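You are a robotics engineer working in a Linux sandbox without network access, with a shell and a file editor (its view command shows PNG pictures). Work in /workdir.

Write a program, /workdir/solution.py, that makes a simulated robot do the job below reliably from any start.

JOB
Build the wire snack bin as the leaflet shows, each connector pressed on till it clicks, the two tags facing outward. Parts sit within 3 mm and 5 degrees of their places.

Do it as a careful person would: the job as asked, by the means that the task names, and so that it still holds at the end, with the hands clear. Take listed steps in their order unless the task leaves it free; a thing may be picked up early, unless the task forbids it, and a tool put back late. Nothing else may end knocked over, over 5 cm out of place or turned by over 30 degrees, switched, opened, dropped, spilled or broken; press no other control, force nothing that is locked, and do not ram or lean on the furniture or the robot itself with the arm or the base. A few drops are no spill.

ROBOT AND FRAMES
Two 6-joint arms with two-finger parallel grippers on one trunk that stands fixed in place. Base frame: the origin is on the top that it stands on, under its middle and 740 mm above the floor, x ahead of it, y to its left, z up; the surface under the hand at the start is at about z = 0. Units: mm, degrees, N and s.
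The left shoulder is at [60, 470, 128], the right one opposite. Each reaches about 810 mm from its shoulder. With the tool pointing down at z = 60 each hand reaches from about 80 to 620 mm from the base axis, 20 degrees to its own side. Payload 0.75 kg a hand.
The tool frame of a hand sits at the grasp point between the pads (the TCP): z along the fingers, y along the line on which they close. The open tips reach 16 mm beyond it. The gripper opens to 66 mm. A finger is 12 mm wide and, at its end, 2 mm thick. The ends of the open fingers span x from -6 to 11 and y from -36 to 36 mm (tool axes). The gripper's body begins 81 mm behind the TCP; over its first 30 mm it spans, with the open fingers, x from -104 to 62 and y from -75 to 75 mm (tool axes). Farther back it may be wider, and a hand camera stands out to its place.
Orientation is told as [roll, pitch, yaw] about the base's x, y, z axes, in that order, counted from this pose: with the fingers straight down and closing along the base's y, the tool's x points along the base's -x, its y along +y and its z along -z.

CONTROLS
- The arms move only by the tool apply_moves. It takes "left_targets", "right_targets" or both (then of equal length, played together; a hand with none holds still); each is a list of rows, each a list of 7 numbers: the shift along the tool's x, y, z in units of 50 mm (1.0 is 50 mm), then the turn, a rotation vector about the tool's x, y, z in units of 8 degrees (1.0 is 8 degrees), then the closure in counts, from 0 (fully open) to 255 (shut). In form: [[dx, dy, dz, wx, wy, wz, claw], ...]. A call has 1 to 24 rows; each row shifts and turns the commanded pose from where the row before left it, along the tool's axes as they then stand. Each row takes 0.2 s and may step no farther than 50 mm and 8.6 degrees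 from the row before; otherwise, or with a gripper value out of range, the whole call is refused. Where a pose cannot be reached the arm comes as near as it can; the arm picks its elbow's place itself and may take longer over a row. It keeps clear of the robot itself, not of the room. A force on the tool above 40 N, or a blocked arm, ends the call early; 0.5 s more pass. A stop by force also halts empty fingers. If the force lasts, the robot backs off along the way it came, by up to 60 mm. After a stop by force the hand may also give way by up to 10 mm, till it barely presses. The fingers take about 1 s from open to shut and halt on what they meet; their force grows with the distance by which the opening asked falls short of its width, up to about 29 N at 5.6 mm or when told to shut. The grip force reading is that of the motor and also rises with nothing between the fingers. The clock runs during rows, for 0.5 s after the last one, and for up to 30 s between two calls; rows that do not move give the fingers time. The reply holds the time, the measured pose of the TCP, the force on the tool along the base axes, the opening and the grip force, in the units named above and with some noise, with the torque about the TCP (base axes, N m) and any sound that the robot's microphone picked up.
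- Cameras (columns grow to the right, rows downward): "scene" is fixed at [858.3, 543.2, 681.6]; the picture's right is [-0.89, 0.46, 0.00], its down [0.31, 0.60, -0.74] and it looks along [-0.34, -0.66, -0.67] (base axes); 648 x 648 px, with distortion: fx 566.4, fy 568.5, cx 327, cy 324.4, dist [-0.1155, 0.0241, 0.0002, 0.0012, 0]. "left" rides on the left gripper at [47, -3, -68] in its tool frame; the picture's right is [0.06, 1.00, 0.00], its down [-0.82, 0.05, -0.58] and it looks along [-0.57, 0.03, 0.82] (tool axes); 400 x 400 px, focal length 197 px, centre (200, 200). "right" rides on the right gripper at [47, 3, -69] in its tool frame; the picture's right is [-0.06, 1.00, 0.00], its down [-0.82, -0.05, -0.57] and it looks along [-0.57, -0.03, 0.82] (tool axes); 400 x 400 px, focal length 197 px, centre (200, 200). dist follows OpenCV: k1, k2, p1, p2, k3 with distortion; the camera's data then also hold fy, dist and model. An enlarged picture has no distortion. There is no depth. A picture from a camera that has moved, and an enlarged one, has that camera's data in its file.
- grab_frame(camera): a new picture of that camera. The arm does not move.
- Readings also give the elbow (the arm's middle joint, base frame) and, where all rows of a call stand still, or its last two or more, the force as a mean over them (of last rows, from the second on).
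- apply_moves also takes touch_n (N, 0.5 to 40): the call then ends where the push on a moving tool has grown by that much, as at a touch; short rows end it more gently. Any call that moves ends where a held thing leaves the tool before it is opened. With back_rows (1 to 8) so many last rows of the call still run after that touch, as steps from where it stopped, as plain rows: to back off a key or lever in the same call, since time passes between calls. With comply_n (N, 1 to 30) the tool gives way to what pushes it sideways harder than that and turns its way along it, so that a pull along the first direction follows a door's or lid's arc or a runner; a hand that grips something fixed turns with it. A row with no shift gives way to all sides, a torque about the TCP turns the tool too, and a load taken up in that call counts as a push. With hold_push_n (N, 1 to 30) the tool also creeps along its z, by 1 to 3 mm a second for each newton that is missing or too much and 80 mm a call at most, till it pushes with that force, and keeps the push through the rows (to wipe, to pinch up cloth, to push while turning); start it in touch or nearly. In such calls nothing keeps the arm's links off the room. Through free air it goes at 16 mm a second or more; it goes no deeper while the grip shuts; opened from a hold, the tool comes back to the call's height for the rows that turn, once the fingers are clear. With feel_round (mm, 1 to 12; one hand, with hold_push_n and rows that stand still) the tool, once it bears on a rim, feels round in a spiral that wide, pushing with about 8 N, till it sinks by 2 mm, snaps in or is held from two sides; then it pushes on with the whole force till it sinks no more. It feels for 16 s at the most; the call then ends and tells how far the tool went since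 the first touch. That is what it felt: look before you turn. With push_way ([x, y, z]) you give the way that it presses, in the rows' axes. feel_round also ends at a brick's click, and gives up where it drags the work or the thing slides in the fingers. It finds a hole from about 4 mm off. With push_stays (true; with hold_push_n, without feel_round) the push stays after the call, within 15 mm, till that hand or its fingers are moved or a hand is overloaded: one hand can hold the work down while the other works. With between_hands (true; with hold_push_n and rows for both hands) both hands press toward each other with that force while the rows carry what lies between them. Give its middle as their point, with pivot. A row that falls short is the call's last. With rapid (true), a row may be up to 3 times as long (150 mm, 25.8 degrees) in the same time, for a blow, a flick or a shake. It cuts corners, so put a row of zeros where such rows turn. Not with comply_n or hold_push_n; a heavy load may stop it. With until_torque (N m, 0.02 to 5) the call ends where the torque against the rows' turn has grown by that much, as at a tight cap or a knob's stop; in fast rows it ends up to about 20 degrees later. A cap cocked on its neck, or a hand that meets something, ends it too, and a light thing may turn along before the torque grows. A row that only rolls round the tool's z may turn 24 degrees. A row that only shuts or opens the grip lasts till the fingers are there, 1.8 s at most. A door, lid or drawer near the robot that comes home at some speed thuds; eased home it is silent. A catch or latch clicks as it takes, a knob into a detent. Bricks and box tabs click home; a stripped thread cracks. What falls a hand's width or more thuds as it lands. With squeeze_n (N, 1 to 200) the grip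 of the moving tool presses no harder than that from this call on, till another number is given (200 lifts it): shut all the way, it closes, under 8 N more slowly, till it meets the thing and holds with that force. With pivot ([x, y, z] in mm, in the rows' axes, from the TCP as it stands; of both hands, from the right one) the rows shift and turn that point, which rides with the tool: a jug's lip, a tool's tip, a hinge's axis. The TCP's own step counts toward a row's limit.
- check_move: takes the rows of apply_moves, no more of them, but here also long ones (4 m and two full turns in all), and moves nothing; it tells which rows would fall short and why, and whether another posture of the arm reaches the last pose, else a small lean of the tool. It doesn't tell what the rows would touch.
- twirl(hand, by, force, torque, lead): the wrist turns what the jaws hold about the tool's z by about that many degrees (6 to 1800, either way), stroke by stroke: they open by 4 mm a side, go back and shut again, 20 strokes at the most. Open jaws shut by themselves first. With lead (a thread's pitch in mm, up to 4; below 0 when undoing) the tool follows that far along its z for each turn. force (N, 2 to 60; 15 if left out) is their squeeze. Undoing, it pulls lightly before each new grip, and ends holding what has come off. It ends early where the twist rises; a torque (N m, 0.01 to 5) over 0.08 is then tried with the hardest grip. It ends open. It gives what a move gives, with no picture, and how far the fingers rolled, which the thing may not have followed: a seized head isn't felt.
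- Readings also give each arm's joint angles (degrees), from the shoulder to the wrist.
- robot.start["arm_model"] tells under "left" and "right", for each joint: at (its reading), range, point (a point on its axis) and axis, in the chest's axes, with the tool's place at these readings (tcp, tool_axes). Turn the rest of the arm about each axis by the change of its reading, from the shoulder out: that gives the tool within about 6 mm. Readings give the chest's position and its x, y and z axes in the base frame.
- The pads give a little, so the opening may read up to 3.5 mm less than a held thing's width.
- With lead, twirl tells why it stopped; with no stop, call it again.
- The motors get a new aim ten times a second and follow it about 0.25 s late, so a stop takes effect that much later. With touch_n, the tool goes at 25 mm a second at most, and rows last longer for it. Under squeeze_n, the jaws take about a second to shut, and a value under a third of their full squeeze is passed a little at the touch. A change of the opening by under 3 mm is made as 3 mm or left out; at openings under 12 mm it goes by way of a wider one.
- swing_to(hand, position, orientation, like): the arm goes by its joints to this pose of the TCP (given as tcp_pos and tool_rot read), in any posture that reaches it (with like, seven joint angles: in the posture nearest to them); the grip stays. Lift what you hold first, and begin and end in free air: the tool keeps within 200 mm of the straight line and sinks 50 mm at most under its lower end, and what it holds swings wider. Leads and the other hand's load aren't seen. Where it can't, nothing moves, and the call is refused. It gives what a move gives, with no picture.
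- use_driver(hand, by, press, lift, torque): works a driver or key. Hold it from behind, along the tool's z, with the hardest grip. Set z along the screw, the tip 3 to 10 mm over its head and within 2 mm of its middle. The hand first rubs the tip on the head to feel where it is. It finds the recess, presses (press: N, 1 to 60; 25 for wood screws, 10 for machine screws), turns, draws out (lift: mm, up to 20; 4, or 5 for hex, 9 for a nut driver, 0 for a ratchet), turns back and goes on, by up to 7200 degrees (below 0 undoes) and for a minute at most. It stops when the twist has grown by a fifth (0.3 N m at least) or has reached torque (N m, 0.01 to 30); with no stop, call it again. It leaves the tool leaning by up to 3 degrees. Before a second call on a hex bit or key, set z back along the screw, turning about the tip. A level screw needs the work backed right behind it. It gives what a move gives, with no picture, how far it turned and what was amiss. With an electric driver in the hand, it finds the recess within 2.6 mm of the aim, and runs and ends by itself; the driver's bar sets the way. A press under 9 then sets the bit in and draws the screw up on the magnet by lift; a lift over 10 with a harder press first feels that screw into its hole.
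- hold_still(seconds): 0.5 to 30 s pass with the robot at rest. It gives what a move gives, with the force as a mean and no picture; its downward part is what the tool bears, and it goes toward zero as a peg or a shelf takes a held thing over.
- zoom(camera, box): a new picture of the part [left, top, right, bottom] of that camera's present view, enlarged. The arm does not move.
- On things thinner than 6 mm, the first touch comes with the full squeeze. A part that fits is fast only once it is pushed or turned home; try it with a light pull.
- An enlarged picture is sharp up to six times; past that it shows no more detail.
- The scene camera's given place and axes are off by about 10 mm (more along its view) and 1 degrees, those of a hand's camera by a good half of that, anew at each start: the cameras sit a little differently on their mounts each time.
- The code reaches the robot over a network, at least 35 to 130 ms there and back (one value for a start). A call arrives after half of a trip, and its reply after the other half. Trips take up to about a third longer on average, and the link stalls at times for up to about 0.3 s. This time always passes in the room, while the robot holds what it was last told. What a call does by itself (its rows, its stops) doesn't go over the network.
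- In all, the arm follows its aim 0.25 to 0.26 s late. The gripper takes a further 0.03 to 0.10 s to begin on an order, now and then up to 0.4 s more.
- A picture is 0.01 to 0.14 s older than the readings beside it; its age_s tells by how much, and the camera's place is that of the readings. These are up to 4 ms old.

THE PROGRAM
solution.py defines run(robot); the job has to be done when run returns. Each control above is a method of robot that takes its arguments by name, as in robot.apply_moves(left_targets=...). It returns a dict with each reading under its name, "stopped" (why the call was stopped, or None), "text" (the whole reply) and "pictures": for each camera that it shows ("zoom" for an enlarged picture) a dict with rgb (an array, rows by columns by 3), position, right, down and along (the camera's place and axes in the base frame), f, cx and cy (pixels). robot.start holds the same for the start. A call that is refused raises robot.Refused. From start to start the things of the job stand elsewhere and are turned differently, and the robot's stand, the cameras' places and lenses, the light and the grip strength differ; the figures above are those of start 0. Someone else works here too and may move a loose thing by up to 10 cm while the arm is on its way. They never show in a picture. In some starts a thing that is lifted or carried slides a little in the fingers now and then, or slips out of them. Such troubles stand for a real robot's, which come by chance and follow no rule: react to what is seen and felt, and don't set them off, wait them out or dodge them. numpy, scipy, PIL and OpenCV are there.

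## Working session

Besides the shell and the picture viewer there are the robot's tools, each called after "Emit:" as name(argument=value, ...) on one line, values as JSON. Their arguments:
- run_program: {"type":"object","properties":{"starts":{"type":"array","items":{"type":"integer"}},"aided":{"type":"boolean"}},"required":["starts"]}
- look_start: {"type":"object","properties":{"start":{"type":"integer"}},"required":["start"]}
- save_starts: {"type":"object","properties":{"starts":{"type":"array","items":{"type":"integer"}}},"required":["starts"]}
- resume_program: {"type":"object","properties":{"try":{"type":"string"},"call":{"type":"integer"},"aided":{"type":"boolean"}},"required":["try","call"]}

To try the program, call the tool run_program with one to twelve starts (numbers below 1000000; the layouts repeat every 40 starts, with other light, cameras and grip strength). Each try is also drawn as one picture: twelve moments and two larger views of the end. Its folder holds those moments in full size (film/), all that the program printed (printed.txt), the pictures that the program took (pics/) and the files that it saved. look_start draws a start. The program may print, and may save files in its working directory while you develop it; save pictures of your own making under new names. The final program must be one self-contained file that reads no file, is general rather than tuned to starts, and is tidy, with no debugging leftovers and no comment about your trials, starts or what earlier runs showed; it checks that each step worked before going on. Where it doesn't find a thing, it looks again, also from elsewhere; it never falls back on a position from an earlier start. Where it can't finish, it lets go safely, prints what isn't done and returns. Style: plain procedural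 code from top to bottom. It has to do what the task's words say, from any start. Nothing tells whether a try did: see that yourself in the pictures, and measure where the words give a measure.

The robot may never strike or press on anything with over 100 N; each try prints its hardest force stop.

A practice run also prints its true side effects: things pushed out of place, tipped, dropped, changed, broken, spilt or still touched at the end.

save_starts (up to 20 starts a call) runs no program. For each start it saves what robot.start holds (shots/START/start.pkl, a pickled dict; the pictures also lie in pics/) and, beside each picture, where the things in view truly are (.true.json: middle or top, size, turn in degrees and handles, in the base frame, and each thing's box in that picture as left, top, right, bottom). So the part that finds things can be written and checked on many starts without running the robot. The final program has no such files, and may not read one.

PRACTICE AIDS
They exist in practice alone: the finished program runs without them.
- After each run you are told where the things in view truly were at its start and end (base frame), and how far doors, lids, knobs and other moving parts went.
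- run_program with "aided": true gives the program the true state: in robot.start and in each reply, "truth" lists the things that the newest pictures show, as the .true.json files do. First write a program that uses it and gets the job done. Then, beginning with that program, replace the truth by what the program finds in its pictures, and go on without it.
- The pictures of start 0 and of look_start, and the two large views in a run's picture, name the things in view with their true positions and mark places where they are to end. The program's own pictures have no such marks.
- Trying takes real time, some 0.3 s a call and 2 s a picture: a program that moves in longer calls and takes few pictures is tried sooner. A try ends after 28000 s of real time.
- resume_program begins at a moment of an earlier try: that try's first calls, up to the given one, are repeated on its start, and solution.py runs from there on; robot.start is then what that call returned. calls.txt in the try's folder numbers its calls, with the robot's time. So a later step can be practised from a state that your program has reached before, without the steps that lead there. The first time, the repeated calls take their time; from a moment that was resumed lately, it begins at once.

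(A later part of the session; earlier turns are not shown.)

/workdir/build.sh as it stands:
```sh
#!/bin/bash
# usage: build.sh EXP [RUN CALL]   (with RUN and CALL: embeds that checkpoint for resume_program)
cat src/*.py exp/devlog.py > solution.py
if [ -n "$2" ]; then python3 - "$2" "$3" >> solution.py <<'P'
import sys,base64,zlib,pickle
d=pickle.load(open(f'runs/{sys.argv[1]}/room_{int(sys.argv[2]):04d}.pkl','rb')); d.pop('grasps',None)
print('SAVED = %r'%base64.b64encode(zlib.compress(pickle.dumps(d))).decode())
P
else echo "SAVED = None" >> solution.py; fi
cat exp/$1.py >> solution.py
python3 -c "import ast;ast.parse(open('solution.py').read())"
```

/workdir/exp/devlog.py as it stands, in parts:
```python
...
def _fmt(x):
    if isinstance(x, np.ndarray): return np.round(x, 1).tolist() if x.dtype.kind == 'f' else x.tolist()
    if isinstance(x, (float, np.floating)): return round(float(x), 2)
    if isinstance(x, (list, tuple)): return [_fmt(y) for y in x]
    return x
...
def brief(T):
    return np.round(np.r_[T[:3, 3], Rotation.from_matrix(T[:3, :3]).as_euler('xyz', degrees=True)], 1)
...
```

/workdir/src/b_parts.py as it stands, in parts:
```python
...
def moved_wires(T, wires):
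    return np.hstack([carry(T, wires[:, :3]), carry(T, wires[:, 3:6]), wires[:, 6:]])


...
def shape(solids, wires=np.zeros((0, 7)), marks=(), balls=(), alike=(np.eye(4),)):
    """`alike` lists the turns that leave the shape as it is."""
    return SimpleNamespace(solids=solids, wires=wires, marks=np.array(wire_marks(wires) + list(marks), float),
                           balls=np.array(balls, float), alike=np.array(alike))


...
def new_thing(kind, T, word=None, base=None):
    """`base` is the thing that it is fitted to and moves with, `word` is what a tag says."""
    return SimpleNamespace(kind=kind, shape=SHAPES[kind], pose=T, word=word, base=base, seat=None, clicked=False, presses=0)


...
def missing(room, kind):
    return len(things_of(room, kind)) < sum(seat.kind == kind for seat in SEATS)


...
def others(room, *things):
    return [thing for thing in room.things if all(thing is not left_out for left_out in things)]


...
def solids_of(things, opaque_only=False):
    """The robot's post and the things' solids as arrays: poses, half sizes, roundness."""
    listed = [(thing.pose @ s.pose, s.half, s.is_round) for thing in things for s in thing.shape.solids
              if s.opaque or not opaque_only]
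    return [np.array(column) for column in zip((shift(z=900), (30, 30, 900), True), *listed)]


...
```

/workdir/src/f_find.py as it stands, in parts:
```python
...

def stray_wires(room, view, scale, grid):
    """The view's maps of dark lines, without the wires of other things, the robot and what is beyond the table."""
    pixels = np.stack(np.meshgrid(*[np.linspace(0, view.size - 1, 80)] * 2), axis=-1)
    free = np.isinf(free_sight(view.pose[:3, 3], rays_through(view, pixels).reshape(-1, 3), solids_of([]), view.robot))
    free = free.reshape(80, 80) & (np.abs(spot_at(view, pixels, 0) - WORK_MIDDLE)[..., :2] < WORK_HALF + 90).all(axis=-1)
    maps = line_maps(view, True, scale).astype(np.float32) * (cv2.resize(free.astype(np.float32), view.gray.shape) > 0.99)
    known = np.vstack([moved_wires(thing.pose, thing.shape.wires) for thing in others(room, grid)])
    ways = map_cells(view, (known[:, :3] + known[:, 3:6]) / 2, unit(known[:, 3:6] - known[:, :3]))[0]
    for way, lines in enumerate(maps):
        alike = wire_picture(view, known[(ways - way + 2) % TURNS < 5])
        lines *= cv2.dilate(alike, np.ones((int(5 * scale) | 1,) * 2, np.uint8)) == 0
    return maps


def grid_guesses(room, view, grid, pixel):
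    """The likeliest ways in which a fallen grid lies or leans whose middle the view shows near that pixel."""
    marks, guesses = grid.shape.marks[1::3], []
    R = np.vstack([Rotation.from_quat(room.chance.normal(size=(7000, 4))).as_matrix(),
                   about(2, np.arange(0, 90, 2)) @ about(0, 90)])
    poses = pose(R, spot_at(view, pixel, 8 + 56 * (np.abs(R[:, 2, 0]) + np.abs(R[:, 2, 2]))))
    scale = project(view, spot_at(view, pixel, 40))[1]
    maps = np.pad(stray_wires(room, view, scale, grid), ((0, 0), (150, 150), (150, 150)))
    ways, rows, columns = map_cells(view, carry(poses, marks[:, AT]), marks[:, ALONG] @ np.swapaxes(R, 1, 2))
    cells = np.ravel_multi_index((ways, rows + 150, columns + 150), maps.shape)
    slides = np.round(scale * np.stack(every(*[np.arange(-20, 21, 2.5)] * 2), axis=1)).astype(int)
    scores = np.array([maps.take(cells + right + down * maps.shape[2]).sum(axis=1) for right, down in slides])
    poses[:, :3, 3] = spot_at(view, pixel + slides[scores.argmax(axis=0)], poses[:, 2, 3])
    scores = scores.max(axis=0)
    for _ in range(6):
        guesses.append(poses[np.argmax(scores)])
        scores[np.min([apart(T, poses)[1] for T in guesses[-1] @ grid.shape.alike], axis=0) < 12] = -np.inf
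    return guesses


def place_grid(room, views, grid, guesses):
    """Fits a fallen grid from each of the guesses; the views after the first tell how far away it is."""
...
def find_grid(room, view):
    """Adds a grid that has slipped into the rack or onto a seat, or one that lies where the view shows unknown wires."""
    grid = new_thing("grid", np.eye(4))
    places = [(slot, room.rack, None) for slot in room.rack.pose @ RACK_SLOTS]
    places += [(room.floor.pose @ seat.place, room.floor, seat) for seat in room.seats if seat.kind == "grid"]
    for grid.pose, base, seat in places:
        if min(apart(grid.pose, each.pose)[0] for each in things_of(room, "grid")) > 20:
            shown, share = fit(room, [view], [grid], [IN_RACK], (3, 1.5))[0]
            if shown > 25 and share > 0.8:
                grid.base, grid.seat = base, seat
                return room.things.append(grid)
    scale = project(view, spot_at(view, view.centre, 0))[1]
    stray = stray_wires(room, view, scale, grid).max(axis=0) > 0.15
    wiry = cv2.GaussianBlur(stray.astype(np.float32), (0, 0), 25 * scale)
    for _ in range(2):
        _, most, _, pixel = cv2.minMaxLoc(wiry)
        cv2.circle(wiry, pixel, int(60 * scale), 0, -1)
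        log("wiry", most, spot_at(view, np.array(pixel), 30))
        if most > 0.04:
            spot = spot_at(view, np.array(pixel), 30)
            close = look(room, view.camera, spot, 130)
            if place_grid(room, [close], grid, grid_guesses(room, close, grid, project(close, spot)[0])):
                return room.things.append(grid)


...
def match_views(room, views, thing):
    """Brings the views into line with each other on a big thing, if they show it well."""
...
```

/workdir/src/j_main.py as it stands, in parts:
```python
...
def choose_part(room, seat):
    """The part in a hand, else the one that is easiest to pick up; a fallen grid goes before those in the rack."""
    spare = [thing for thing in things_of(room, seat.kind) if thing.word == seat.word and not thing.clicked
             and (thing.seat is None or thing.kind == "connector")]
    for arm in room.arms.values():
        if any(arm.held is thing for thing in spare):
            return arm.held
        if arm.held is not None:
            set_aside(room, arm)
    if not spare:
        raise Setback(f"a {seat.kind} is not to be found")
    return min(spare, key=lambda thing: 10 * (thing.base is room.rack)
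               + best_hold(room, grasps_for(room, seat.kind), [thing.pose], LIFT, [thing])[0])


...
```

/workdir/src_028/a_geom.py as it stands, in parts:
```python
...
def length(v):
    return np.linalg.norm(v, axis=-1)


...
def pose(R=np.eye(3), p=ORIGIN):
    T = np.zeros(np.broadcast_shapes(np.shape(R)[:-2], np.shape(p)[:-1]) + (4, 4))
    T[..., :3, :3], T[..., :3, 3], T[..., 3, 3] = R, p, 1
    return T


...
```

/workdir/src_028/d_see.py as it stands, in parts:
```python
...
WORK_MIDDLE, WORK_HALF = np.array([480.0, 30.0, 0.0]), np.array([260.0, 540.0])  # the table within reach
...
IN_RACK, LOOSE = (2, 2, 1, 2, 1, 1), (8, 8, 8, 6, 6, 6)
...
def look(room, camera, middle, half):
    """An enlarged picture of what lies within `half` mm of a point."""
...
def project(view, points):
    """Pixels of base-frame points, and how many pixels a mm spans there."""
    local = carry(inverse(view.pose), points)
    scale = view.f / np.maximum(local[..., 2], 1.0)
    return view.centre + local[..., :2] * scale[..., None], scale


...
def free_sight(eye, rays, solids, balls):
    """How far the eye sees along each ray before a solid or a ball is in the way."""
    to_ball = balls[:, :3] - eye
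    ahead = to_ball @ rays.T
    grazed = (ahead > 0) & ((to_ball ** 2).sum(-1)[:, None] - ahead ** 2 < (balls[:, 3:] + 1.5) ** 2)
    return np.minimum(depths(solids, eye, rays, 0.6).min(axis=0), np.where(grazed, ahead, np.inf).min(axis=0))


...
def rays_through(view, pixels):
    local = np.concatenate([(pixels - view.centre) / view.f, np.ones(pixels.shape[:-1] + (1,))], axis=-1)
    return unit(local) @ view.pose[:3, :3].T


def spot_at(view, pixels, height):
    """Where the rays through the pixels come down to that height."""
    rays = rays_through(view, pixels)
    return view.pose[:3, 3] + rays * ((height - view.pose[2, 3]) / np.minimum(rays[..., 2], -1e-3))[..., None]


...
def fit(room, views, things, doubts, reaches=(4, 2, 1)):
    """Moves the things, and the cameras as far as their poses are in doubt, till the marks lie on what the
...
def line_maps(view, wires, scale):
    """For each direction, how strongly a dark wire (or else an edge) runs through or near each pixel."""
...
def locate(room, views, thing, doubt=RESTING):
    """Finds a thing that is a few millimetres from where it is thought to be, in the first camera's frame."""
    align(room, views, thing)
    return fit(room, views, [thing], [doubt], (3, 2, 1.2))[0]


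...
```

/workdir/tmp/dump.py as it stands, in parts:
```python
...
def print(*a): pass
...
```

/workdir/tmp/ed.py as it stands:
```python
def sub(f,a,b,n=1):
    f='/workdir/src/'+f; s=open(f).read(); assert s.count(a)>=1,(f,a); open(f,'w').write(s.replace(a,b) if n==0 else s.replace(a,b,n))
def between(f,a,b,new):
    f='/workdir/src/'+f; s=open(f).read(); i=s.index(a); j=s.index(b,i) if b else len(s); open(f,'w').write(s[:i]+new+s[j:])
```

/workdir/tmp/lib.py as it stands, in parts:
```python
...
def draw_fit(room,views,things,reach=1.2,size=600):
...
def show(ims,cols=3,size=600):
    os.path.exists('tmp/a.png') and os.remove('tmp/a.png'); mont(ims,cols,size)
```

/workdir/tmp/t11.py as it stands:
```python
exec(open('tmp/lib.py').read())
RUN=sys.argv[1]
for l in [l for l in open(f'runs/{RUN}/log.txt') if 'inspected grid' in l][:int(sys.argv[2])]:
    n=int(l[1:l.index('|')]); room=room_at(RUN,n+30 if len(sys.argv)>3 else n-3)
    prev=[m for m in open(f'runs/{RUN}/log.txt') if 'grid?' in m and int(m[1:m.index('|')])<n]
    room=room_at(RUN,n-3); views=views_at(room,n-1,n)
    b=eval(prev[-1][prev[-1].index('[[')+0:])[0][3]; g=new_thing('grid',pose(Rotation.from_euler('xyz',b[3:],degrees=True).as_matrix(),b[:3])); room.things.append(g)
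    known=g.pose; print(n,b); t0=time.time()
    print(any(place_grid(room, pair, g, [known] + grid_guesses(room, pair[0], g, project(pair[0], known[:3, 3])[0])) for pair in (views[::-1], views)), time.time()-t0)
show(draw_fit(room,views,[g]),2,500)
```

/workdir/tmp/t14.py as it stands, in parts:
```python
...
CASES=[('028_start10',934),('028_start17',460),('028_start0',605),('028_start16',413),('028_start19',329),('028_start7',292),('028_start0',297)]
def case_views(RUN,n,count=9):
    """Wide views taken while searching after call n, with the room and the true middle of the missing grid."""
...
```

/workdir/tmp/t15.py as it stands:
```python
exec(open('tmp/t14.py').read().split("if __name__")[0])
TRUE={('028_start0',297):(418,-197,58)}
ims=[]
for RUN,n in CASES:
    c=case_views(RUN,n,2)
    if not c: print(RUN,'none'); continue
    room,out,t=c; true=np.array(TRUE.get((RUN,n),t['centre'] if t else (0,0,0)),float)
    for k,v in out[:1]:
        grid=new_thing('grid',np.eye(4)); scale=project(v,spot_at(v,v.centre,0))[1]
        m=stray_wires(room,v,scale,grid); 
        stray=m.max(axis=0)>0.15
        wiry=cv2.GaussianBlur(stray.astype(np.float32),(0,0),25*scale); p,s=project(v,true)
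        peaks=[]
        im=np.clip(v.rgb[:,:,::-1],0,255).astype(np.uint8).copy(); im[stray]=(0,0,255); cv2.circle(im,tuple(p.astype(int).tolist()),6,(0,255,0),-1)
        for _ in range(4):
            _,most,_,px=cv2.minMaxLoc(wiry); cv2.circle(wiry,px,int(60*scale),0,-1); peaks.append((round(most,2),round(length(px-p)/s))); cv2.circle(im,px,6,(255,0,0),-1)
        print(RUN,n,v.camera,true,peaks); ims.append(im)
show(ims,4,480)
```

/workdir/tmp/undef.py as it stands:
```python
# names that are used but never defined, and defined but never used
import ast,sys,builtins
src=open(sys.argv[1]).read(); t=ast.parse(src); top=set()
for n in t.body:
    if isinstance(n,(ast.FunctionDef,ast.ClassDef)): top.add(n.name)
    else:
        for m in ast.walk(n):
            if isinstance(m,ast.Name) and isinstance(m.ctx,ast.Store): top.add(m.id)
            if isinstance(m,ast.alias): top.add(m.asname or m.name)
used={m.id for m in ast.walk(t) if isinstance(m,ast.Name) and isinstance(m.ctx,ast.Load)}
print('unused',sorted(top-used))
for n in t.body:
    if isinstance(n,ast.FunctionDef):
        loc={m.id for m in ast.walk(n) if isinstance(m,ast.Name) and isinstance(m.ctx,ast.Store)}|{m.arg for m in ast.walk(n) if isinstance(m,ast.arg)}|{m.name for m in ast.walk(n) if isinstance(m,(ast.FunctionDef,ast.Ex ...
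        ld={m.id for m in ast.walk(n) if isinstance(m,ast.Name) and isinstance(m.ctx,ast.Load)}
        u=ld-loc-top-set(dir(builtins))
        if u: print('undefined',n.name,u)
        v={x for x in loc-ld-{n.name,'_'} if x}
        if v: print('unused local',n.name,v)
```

View /workdir/tmp/a.png

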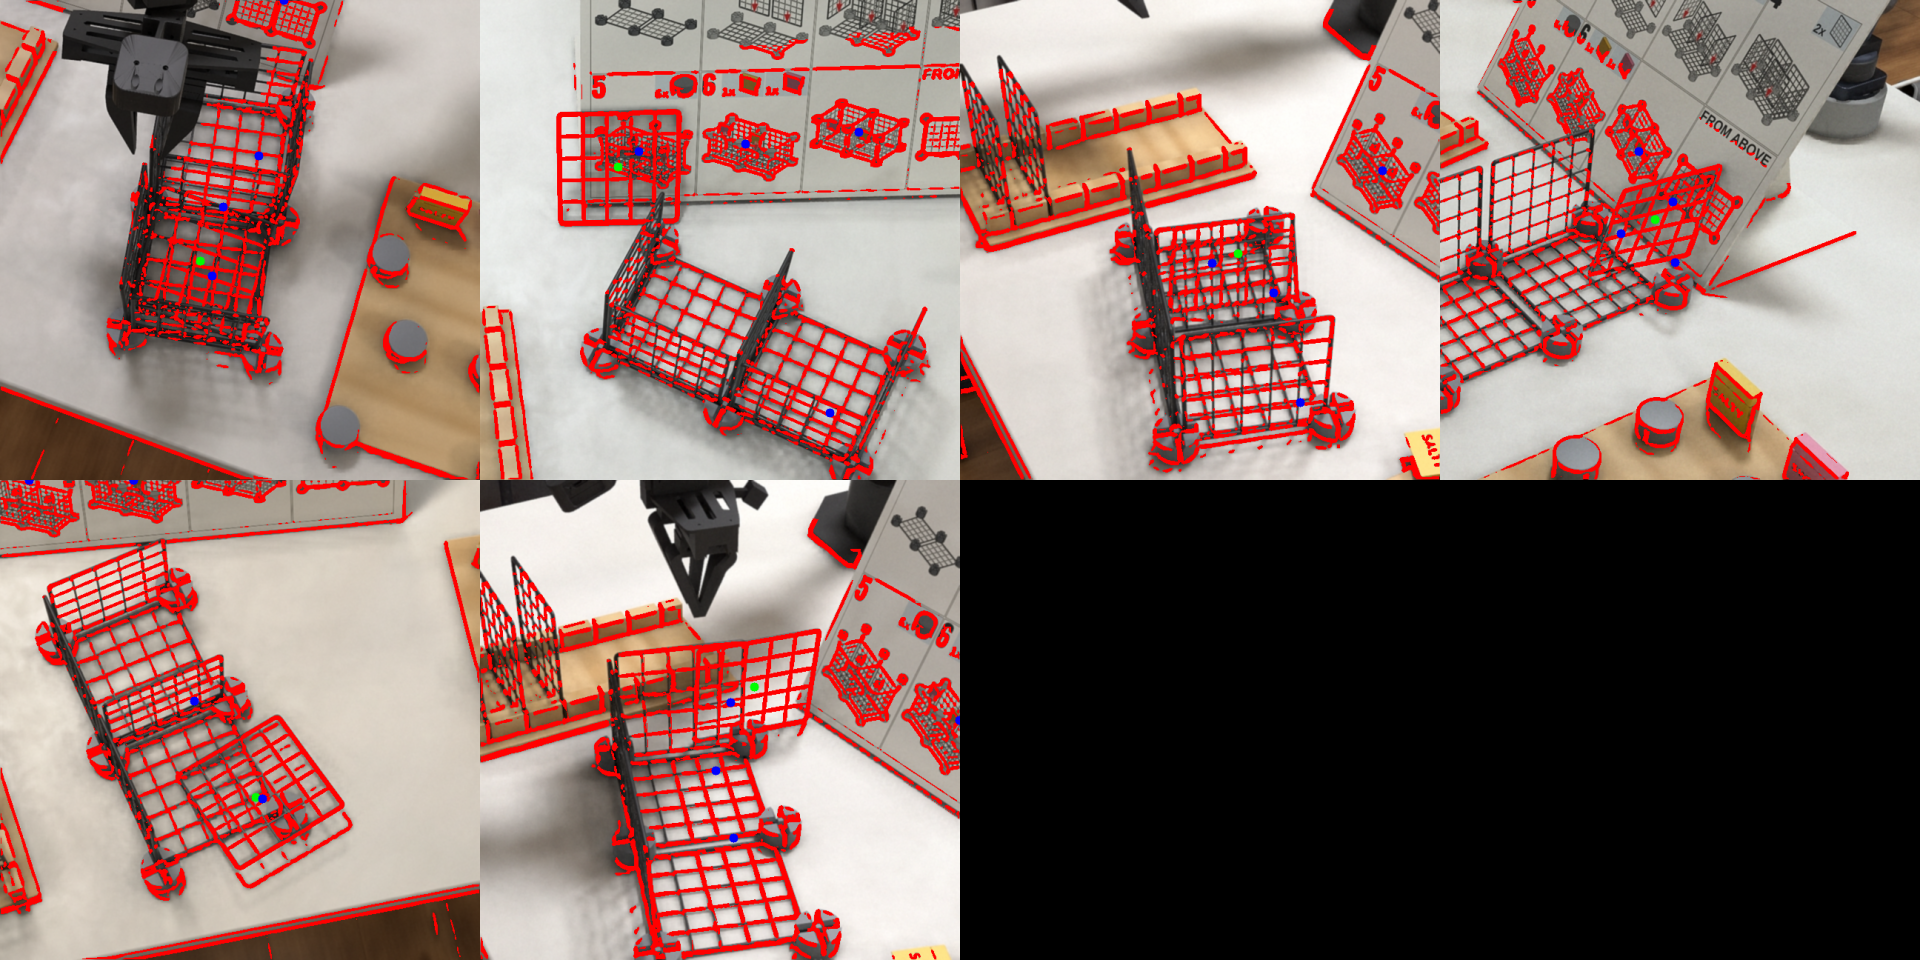

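```bash
cd /workdir && sed -i 's/known\[(ways - way + 2) % TURNS < 5\]/known[(ways - way + 3) % TURNS < 7]/' src/f_find.py && python3 tmp/t15.py
```

```text
028_start10 934 scene [565. 125.  34.] [(0.38, 251), (0.26, 240), (0.17, 254), (0.16, 23)]
028_start17 460 scene [285. -61.  48.] [(0.43, 26), (0.32, 229), (0.32, 122), (0.3, 36)]
028_start0 605 scene [ 476. -151.   18.] [(0.3, 154), (0.24, 189), (0.23, 134), (0.23, 81)]
028_start16 413 scene [350. 112.  49.] [(0.45, 25), (0.34, 67), (0.33, 33), (0.3, 44)]
028_start19 329 scene [554.   1.  16.] [(0.42, 357), (0.35, 312), (0.31, 33), (0.25, 49)]
028_start7 none
028_start0 297 scene [ 418. -197.   58.] [(0.35, 3), (0.34, 189), (0.32, 91), (0.25, 61)]
```

View /workdir/tmp/a.png

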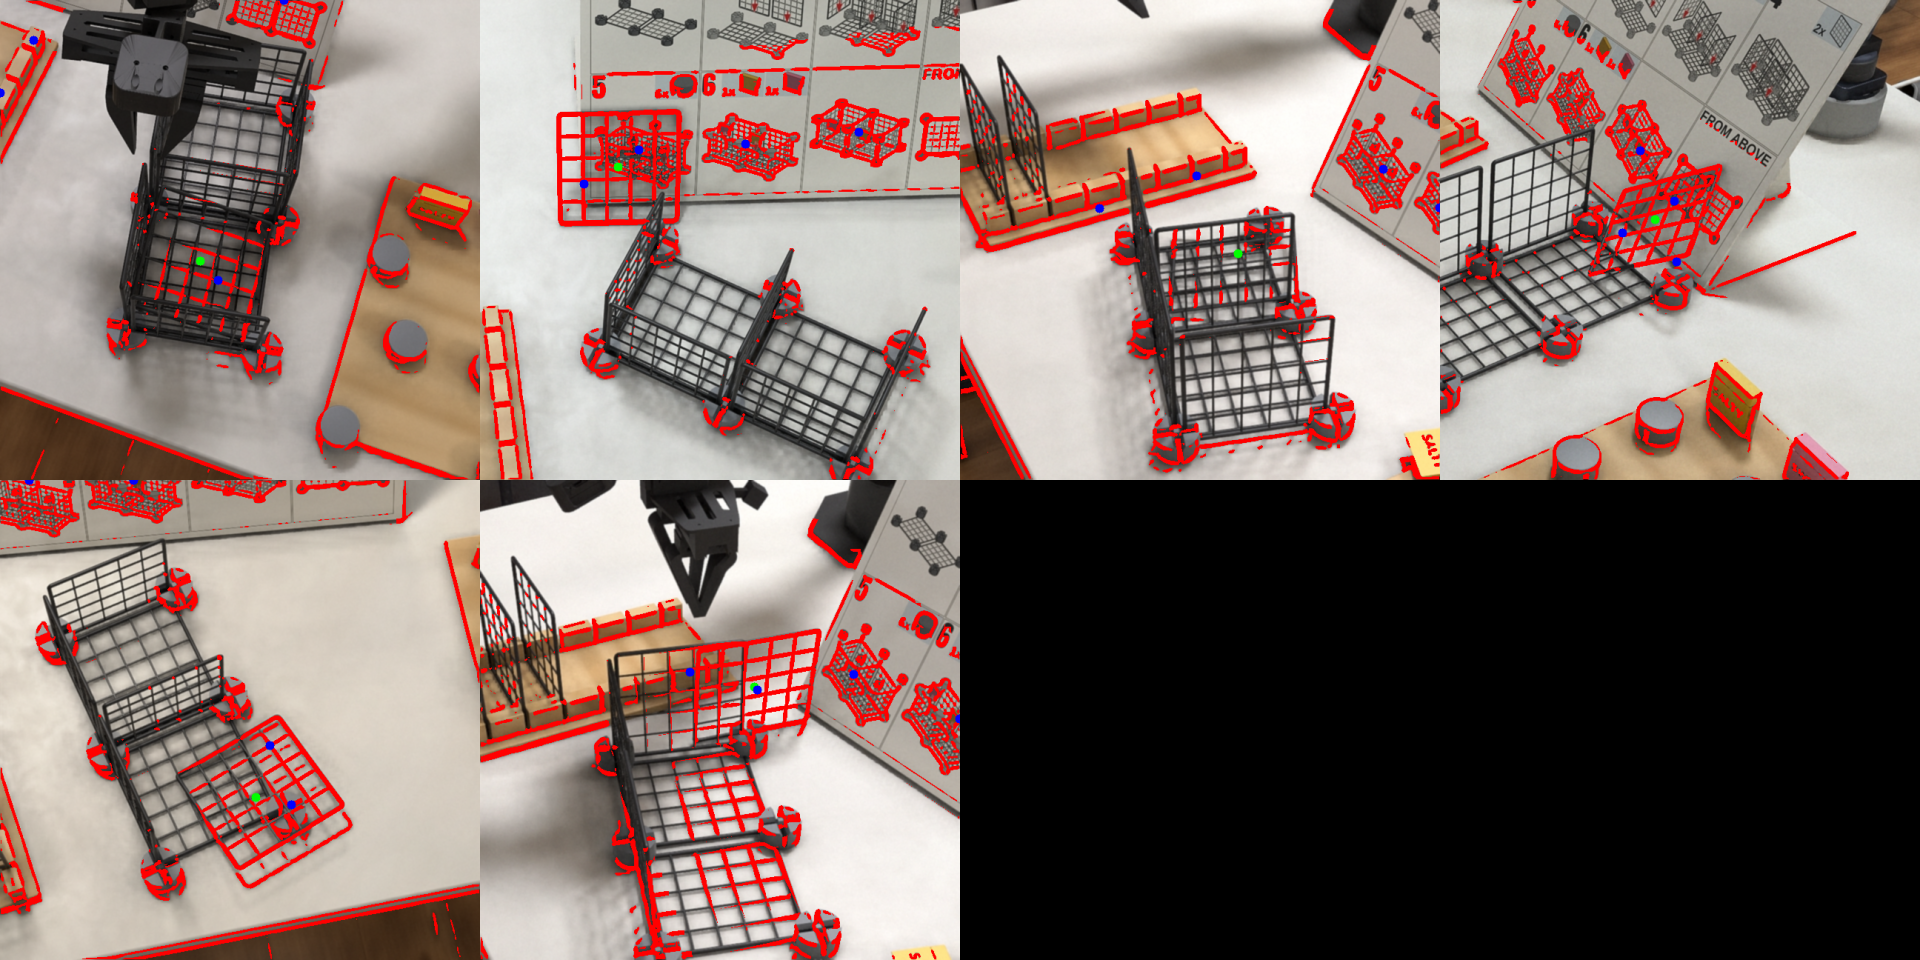

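```bash
cd /workdir && cat > tmp/e1.py <<'EOF'
exec(open('/workdir/tmp/ed.py').read())
between('f_find.py','def stray_wires(','    known = np.vstack([moved_wires(thing.pose, thing.shape.wires) for thing in others(room, grid)])','''def open_table(view, things):
    """Where the view shows the table with neither the robot nor one of these things in the way."""
    pixels = np.stack(np.meshgrid(*[np.linspace(0, view.size - 1, 80)] * 2), axis=-1)
    far = free_sight(view.pose[:3, 3], rays_through(view, pixels).reshape(-1, 3), solids_of(things, opaque_only=True), view.robot)
    free = np.isinf(far).reshape(80, 80) & (np.abs(spot_at(view, pixels, 0) - WORK_MIDDLE)[..., :2] < WORK_HALF + 70).all(axis=-1)
    return cv2.resize(free.astype(np.float32), view.gray.shape) > 0.99


def stray_wires(room, view, scale, grid):
    """The view's maps of dark lines, without the wires of other things."""
    maps = line_maps(view, True, scale).astype(np.float32) * open_table(view, [])
''')
sub('f_find.py','np.arange(-20, 21, 2.5)] * 2','np.arange(-35, 36, 2.5)] * 2')
sub('f_find.py','''    wiry = cv2.GaussianBlur(stray.astype(np.float32), (0, 0), 25 * scale)
    for _ in range(2):
''','''    wiry = cv2.GaussianBlur(stray * np.where(open_table(view, room.things), 1.0, 0.4), (0, 0), 25 * scale)
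    for _ in range(3):
''')
sub('f_find.py','''        if most > 0.04:
            spot = spot_at(view, np.array(pixel), 30)
            close = look(room, view.camera, spot, 130)''','''        if most > 0.05:
            spot = spot_at(view, np.array(pixel), 30)
            close = look(room, view.camera, spot, 140)''')
EOF
python3 tmp/e1.py; cat > tmp/t15.py <<'EOF'
exec(open('tmp/t14.py').read().split("if __name__")[0])
TRUE={('028_start0',297):(418,-197,58)}
ims=[]
for RUN,n in CASES:
    c=case_views(RUN,n,2)
    if not c: print(RUN,'none'); continue
    room,out,t=c; true=np.array(TRUE.get((RUN,n),t['centre'] if t else (0,0,0)),float)
    for k,v in out[:1]:
        locate(room,[v],room.floor)
        grid=new_thing('grid',np.eye(4)); scale=project(v,spot_at(v,v.centre,0))[1]
        stray=stray_wires(room,v,scale,grid).max(axis=0)>0.15
        wiry = cv2.GaussianBlur(stray * np.where(open_table(v, room.things), 1.0, 0.4), (0, 0), 25 * scale); p,s=project(v,true)
        print(RUN,n,v.camera,true); best=None
        for _ in range(3):
            _,most,_,px=cv2.minMaxLoc(wiry); cv2.circle(wiry,px,int(60*scale),0,-1); t0=time.time()
            g=grid_guesses(room,v,grid,np.array(px,float)); t1=time.time(); ok=place_grid(room,[v],grid,g); sh=fit(room,[v],[grid],[LOOSE],(1.2,))[0]
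            print('   ',round(most,2),round(length(px-p)/s),ok,_fmt(sh),brief(grid.pose),'off px',round(length(project(v,grid.pose[:3,3])[0]-p)/s),round(t1-t0,1),round(time.time()-t1,1))
            if best is None or sh[0]*(sh[1]-.6)>best[0]: best=(sh[0]*(sh[1]-.6),draw_fit(room,[v],[grid],size=640)[0])
        ims.append(best[1])
show(ims,3,640)
EOF
python3 tmp/t15.py
```

```text
028_start10 934 scene [565. 125.  34.]
    0.16 22 False [9, 0.67] [581.6 130.8 109.9  76.5  71.3 166.7] off px 8 1.2 0.3
    0.14 251 False [8, 0.5] [ 303.6  148.6   41.7 -109.5  -84.3  -57.9] off px 234 1.0 0.3
    0.13 282 False [9, 1.0] [682.5 349.3  72.6  54.5 -76.   37.3] off px 270 1.1 0.4
028_start17 460 scene [285. -61.  48.]
    0.19 33 True [155, 0.92] [283.4 -60.   43.8 143.4  -0.2  84.9] off px 2 1.1 0.3
    0.17 30 False [15, 0.87] [235.5 -47.9  60.8 150.2  -4.7 -92.2] off px 49 1.1 0.3
    0.14 46 False [52, 0.88] [263.7 -57.4   9.1  87.4  -5.5 174. ] off px 2 1.1 0.3
028_start0 605 scene [ 476. -151.   18.]
    0.19 283 False [15, 1.0] [753.3 -25.   77.  169.5   7.7 -90.3] off px 271 1.2 0.3
    0.12 281 False [16, 1.0] [ 751.3  -14.4   68.5 -137.3   74.5  132.5] off px 272 1.1 0.3
    0.12 153 False [9, 0.78] [ 344.9  -69.3   94.6  144.3   26.3 -119.2] off px 173 1.1 0.3
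028_start16 413 scene [350. 112.  49.]
    0.19 30 True [172, 0.99] [349.5 110.1  47.2 -72.8 -35.2 117.2] off px 1 1.1 0.3
    0.18 27 False [11, 1.0] [ 269.2   54.7   38.    61.1   29.3 -144.7] off px 50 1.1 0.2
    0.14 66 False [23, 0.83] [273.1  81.4  60.5  77.8 -38.8 102.3] off px 63 1.1 0.2
028_start19 329 scene [554.   1.  16.]
    0.26 37 False [15, 0.8] [557.5  39.3 126.9 -31.3  66.8 174.5] off px 58 1.1 0.3
    0.22 36 True [164, 0.87] [547.    5.4  13.6 -99.7  -1.1 110.9] off px 6 1.1 0.3
    0.18 73 False [33, 0.61] [614.6  12.1  70.2 163.5  43.7 -80.5] off px 49 1.1 0.3
028_start7 none
028_start0 297 scene [ 418. -197.   58.]
    0.26 23 False [12, 0.67] [ 377.6 -225.6   79.2   72.3   32.2 -132.1] off px 47 1.1 0.3
    0.22 265 False [7, 1.0] [ 641.6   55.2  150.2  175.5  -47.3 -104.4] off px 190 1.2 0.3
    0.18 206 False [9, 1.0] [617.9 -18.5  99.5  10.4 -52.1  65.7] off px 179 1.2 0.3
```

```bash
cd /workdir && cat > tmp/e1.py <<'EOF'
exec(open('/workdir/tmp/ed.py').read())
sub('f_find.py','''    scores = scores.max(axis=0)
''','''    scores = scores.max(axis=0) * np.minimum(np.abs(R[:, :, 1] @ rays_through(view, pixel)), 0.5)  # edge on, any dark line fits
''')
EOF
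python3 tmp/e1.py; python3 tmp/t15.py
```

```text
028_start10 934 scene [565. 125.  34.]
    0.16 22 True [106, 0.98] [566.3 127.   35.1  98.6  19.2  97.5] off px 2 1.2 0.3
    0.14 251 False [8, 0.62] [267.8 108.2  22.8 -69.9 -11.3 -85. ] off px 251 1.0 0.3
    0.13 282 False [57, 0.25] [ 704.2  362.7   50.4  -45.5   14.5 -154.2] off px 293 1.0 0.3
028_start17 460 scene [285. -61.  48.]
    0.19 33 True [155, 0.92] [283.3 -60.   43.7 143.4  -0.2  84.8] off px 2 1.1 0.3
    0.17 30 True [154, 0.92] [283.3 -60.   43.7 -89.6  53.4  -4.8] off px 2 1.2 0.4
    0.14 46 True [156, 0.92] [283.3 -60.   43.8 -90.4 -53.4 175.2] off px 2 1.1 0.3
028_start0 605 scene [ 476. -151.   18.]
    0.19 283 False [26, 0.23] [778.3 -17.6  93.5 -36.7  -8.  -91.8] off px 300 1.2 0.3
    0.12 281 False [83, 0.22] [758.1 -12.1  73.8 -48.4 -16.9 -86. ] off px 279 1.2 0.3
    0.12 153 False [0, 0.0] [ 275.5 -203.7   55.   138.3   -5.6   77.2] off px 180 1.2 0.3
028_start16 413 scene [350. 112.  49.]
    0.19 30 True [172, 0.99] [349.6 110.1  47.3 -72.8 -35.2 117.1] off px 1 1.1 0.3
    0.18 27 True [172, 0.99] [ 349.6  110.1   47.2   53.5  -14.  -142.7] off px 1 1.1 0.3
    0.14 66 True [172, 0.99] [349.5 110.1  47.2 126.5  14.   37.3] off px 1 1.2 0.3
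028_start19 329 scene [554.   1.  16.]
    0.26 37 True [163, 0.87] [547.1   5.4  13.9  99.7   1.1 -69.1] off px 6 1.2 0.3
    0.22 36 True [163, 0.88] [547.1   5.4  13.8 -88.8  -9.7  20.7] off px 6 1.1 0.3
    0.18 73 True [162, 0.87] [547.    5.4  13.6 -80.3   1.2 -69.1] off px 6 1.1 0.3
028_start7 none
028_start0 297 scene [ 418. -197.   58.]
    0.26 23 True [163, 0.96] [ 419.6 -194.2   60.3   89.1   81.7 -100.8] off px 1 1.1 0.3
    0.22 265 False [139, 0.65] [562.7  13.6  45.4  86.3   0.  164.1] off px 194 1.1 0.3
    0.18 206 True [134, 0.92] [541.4 -23.5   1.6  90.4   0.   73.9] off px 193 1.1 0.3
```

View /workdir/tmp/a.png

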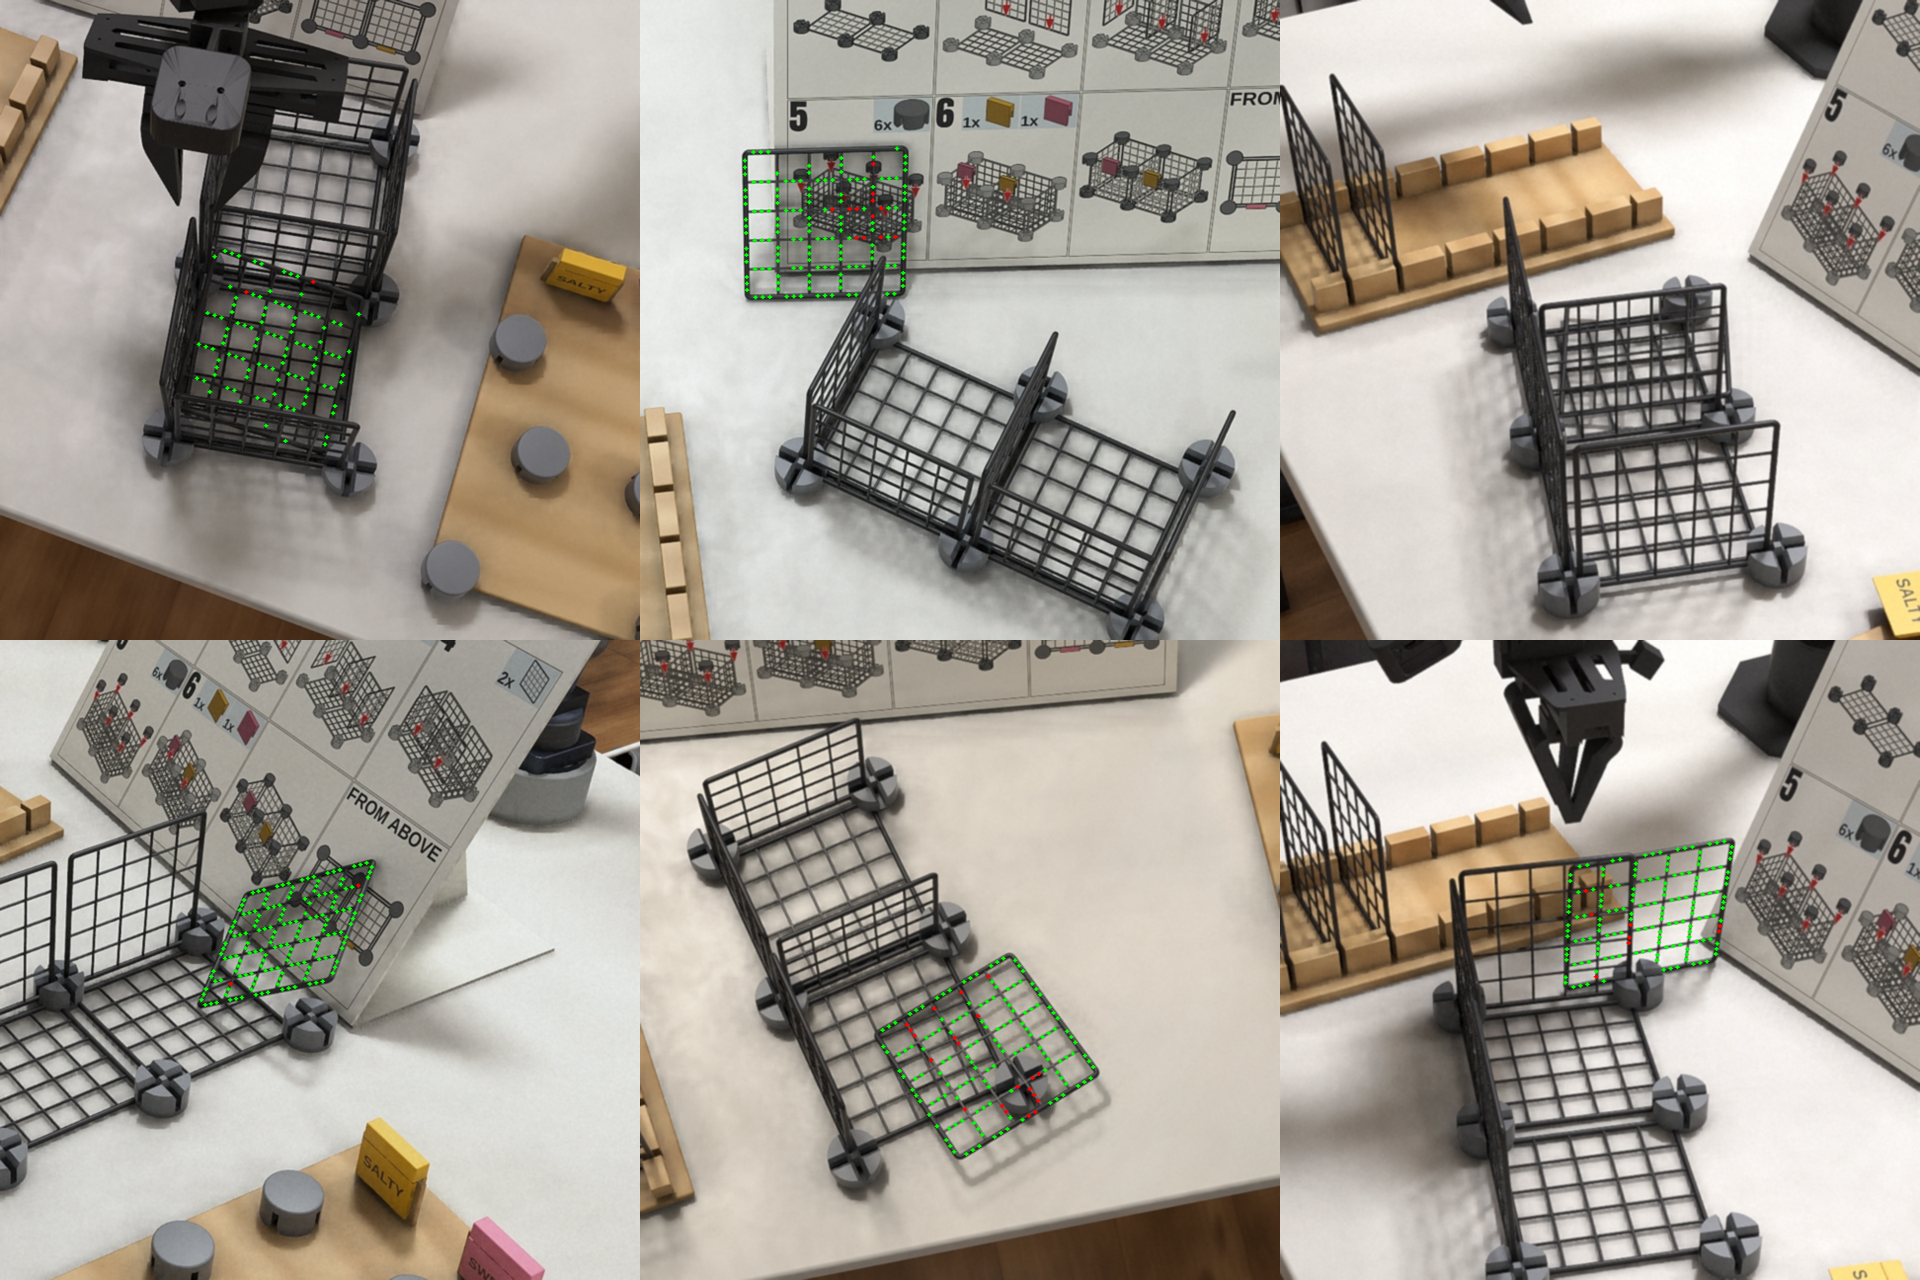

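```bash
cd /workdir && cat > tmp/e1.py <<'EOF'
exec(open('/workdir/tmp/ed.py').read())
sub('f_find.py','''    grid = new_thing("grid", np.eye(4))
    places = [(slot''','''    grid = new_thing("grid", np.eye(4))
    match_views(room, [view], room.floor)
    places = [(slot''')
sub('j_main.py','''    if not spare:
''','''    if not spare or (seat.kind == "grid" and missing(room, "grid") and room.unrest < 1):
''')
EOF
python3 tmp/e1.py; python3 tmp/t11.py 028 2>&1 | tail -30 | cut -c1-200; cat exp/devlog.py
```

```text
Traceback (most recent call last):
  File "/workdir/tmp/t11.py", line 3, in <module>
    for l in [l for l in open(f'runs/{RUN}/log.txt') if 'inspected grid' in l][:int(sys.argv[2])]:
                         ~~~~^^^^^^^^^^^^^^^^^^^^^^^
FileNotFoundError: [Errno 2] No such file or directory: 'runs/028/log.txt'

# ---- development logging
import pickle, time as _time, os as _os, traceback as _tb, base64 as _b64
LOG = []
_logf = open('log.txt', 'w')
_t0 = _time.time()
def _fmt(x):
    if isinstance(x, np.ndarray): return np.round(x, 1).tolist() if x.dtype.kind == 'f' else x.tolist()
    if isinstance(x, (float, np.floating)): return round(float(x), 2)
    if isinstance(x, (list, tuple)): return [_fmt(y) for y in x]
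    return x
def log(*a):
    print(f'[{len(LOG)-1}|{_time.time()-_t0:.0f}|{_time.process_time():.0f}]', *[_fmt(x) for x in a], file=_logf, flush=True)
def brief(T):
    return np.round(np.r_[T[:3, 3], Rotation.from_matrix(T[:3, :3]).as_euler('xyz', degrees=True)], 1)
class Logged:
    def __init__(self, robot):
        self.r = robot; self.start = robot.start; self.Refused = robot.Refused
        LOG.append(('start', {}, self.strip(robot.start)))
    def strip(self, r):
        d = {k: v for k, v in r.items() if k not in ('pictures', 'text')}
        d['text'] = ''
        d['pictures'] = {c: {k: v for k, v in p.items() if k != 'rgb'} for c, p in r.get('pictures', {}).items()}
        return d
    def __getattr__(self, name):
        f = getattr(self.r, name)
        def call(**k):
            try: r = f(**k)
            except self.Refused as e:
                log('REFUSED', name, str(e)); raise
            LOG.append((name, k, self.strip(r)))
            if name not in ('zoom', 'grab_frame'):
                x = [l for l in r['text'].split('\n') if l and not l.startswith(('time', 'left_', 'right_', 'chest', 'hardest press', 'left joints allow', 'right joints allow'))]
                if x: log('  TEXT', name, x)
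            return r
        return call
def save_log():
    pickle.dump(LOG, open('log.pkl', 'wb'))
def checkpoint(room, name=''):
    """Saves the room, so that a try can be resumed from here."""
    d = {k: v for k, v in vars(room).items() if k not in ('robot', 'lenses', 'grasps')}
    shapes = [t.shape for t in room.things]
    for t in room.things: t.shape = None
    pickle.dump(d, open(f'room_{len(LOG)-1:04d}.pkl', 'wb'))
    for t, s in zip(room.things, shapes): t.shape = s
    log('CHECKPOINT', name)
def true_of(thing):
    """The truth nearest to a thing, from the newest picture (aided runs only)."""
    for l in LOG[::-1]:
        if l[2].get('truth') and l[2]['pictures']:
            ts = [t for t in l[2]['truth'] if thing.kind in t['name']]
            if not ts: return None
            t = min(ts, key=lambda t: np.linalg.norm(t['centre'] - thing.pose[:3, 3]))
            return ['off', thing.pose[:3, 3] - t['centre'], 'yaw', bearing(thing.pose[:3, 0]), t['yaw'], 'tilt', np.degrees(np.arccos(min(1, thing.pose[2, 2]))), t['tilt']]
def restored(robot):
    import zlib
    room = SimpleNamespace(**pickle.loads(zlib.decompress(_b64.b64decode(SAVED))))
    room.robot, room.grasps = Logged(robot), {}; room.failed = getattr(room, "failed", [])
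    for t in room.things: t.shape = SHAPES[t.kind]
    room.lenses = {c: room.robot.grab_frame(camera=c)['pictures'][c] for c in ('scene', 'left', 'right')}
    LOG[0][2]['pictures'] = {c: {k: v for k, v in p.items() if k != 'rgb'} for c, p in room.lenses.items()}
    checkpoint(room, 'calibrated (restored)')
    return room
```

```bash
cd /workdir && ./build.sh e13 && python3 tmp/undef.py solution.py; rm -rf src_029; cp -r src src_029; df -h /workdir | tail -1; du -sh runs
```

```text
unused ['_os', 'run']
unused local stray_wires {'lines'}
/dev/vda        252G  8.9G   73G  11% /
7.3G	runs
```

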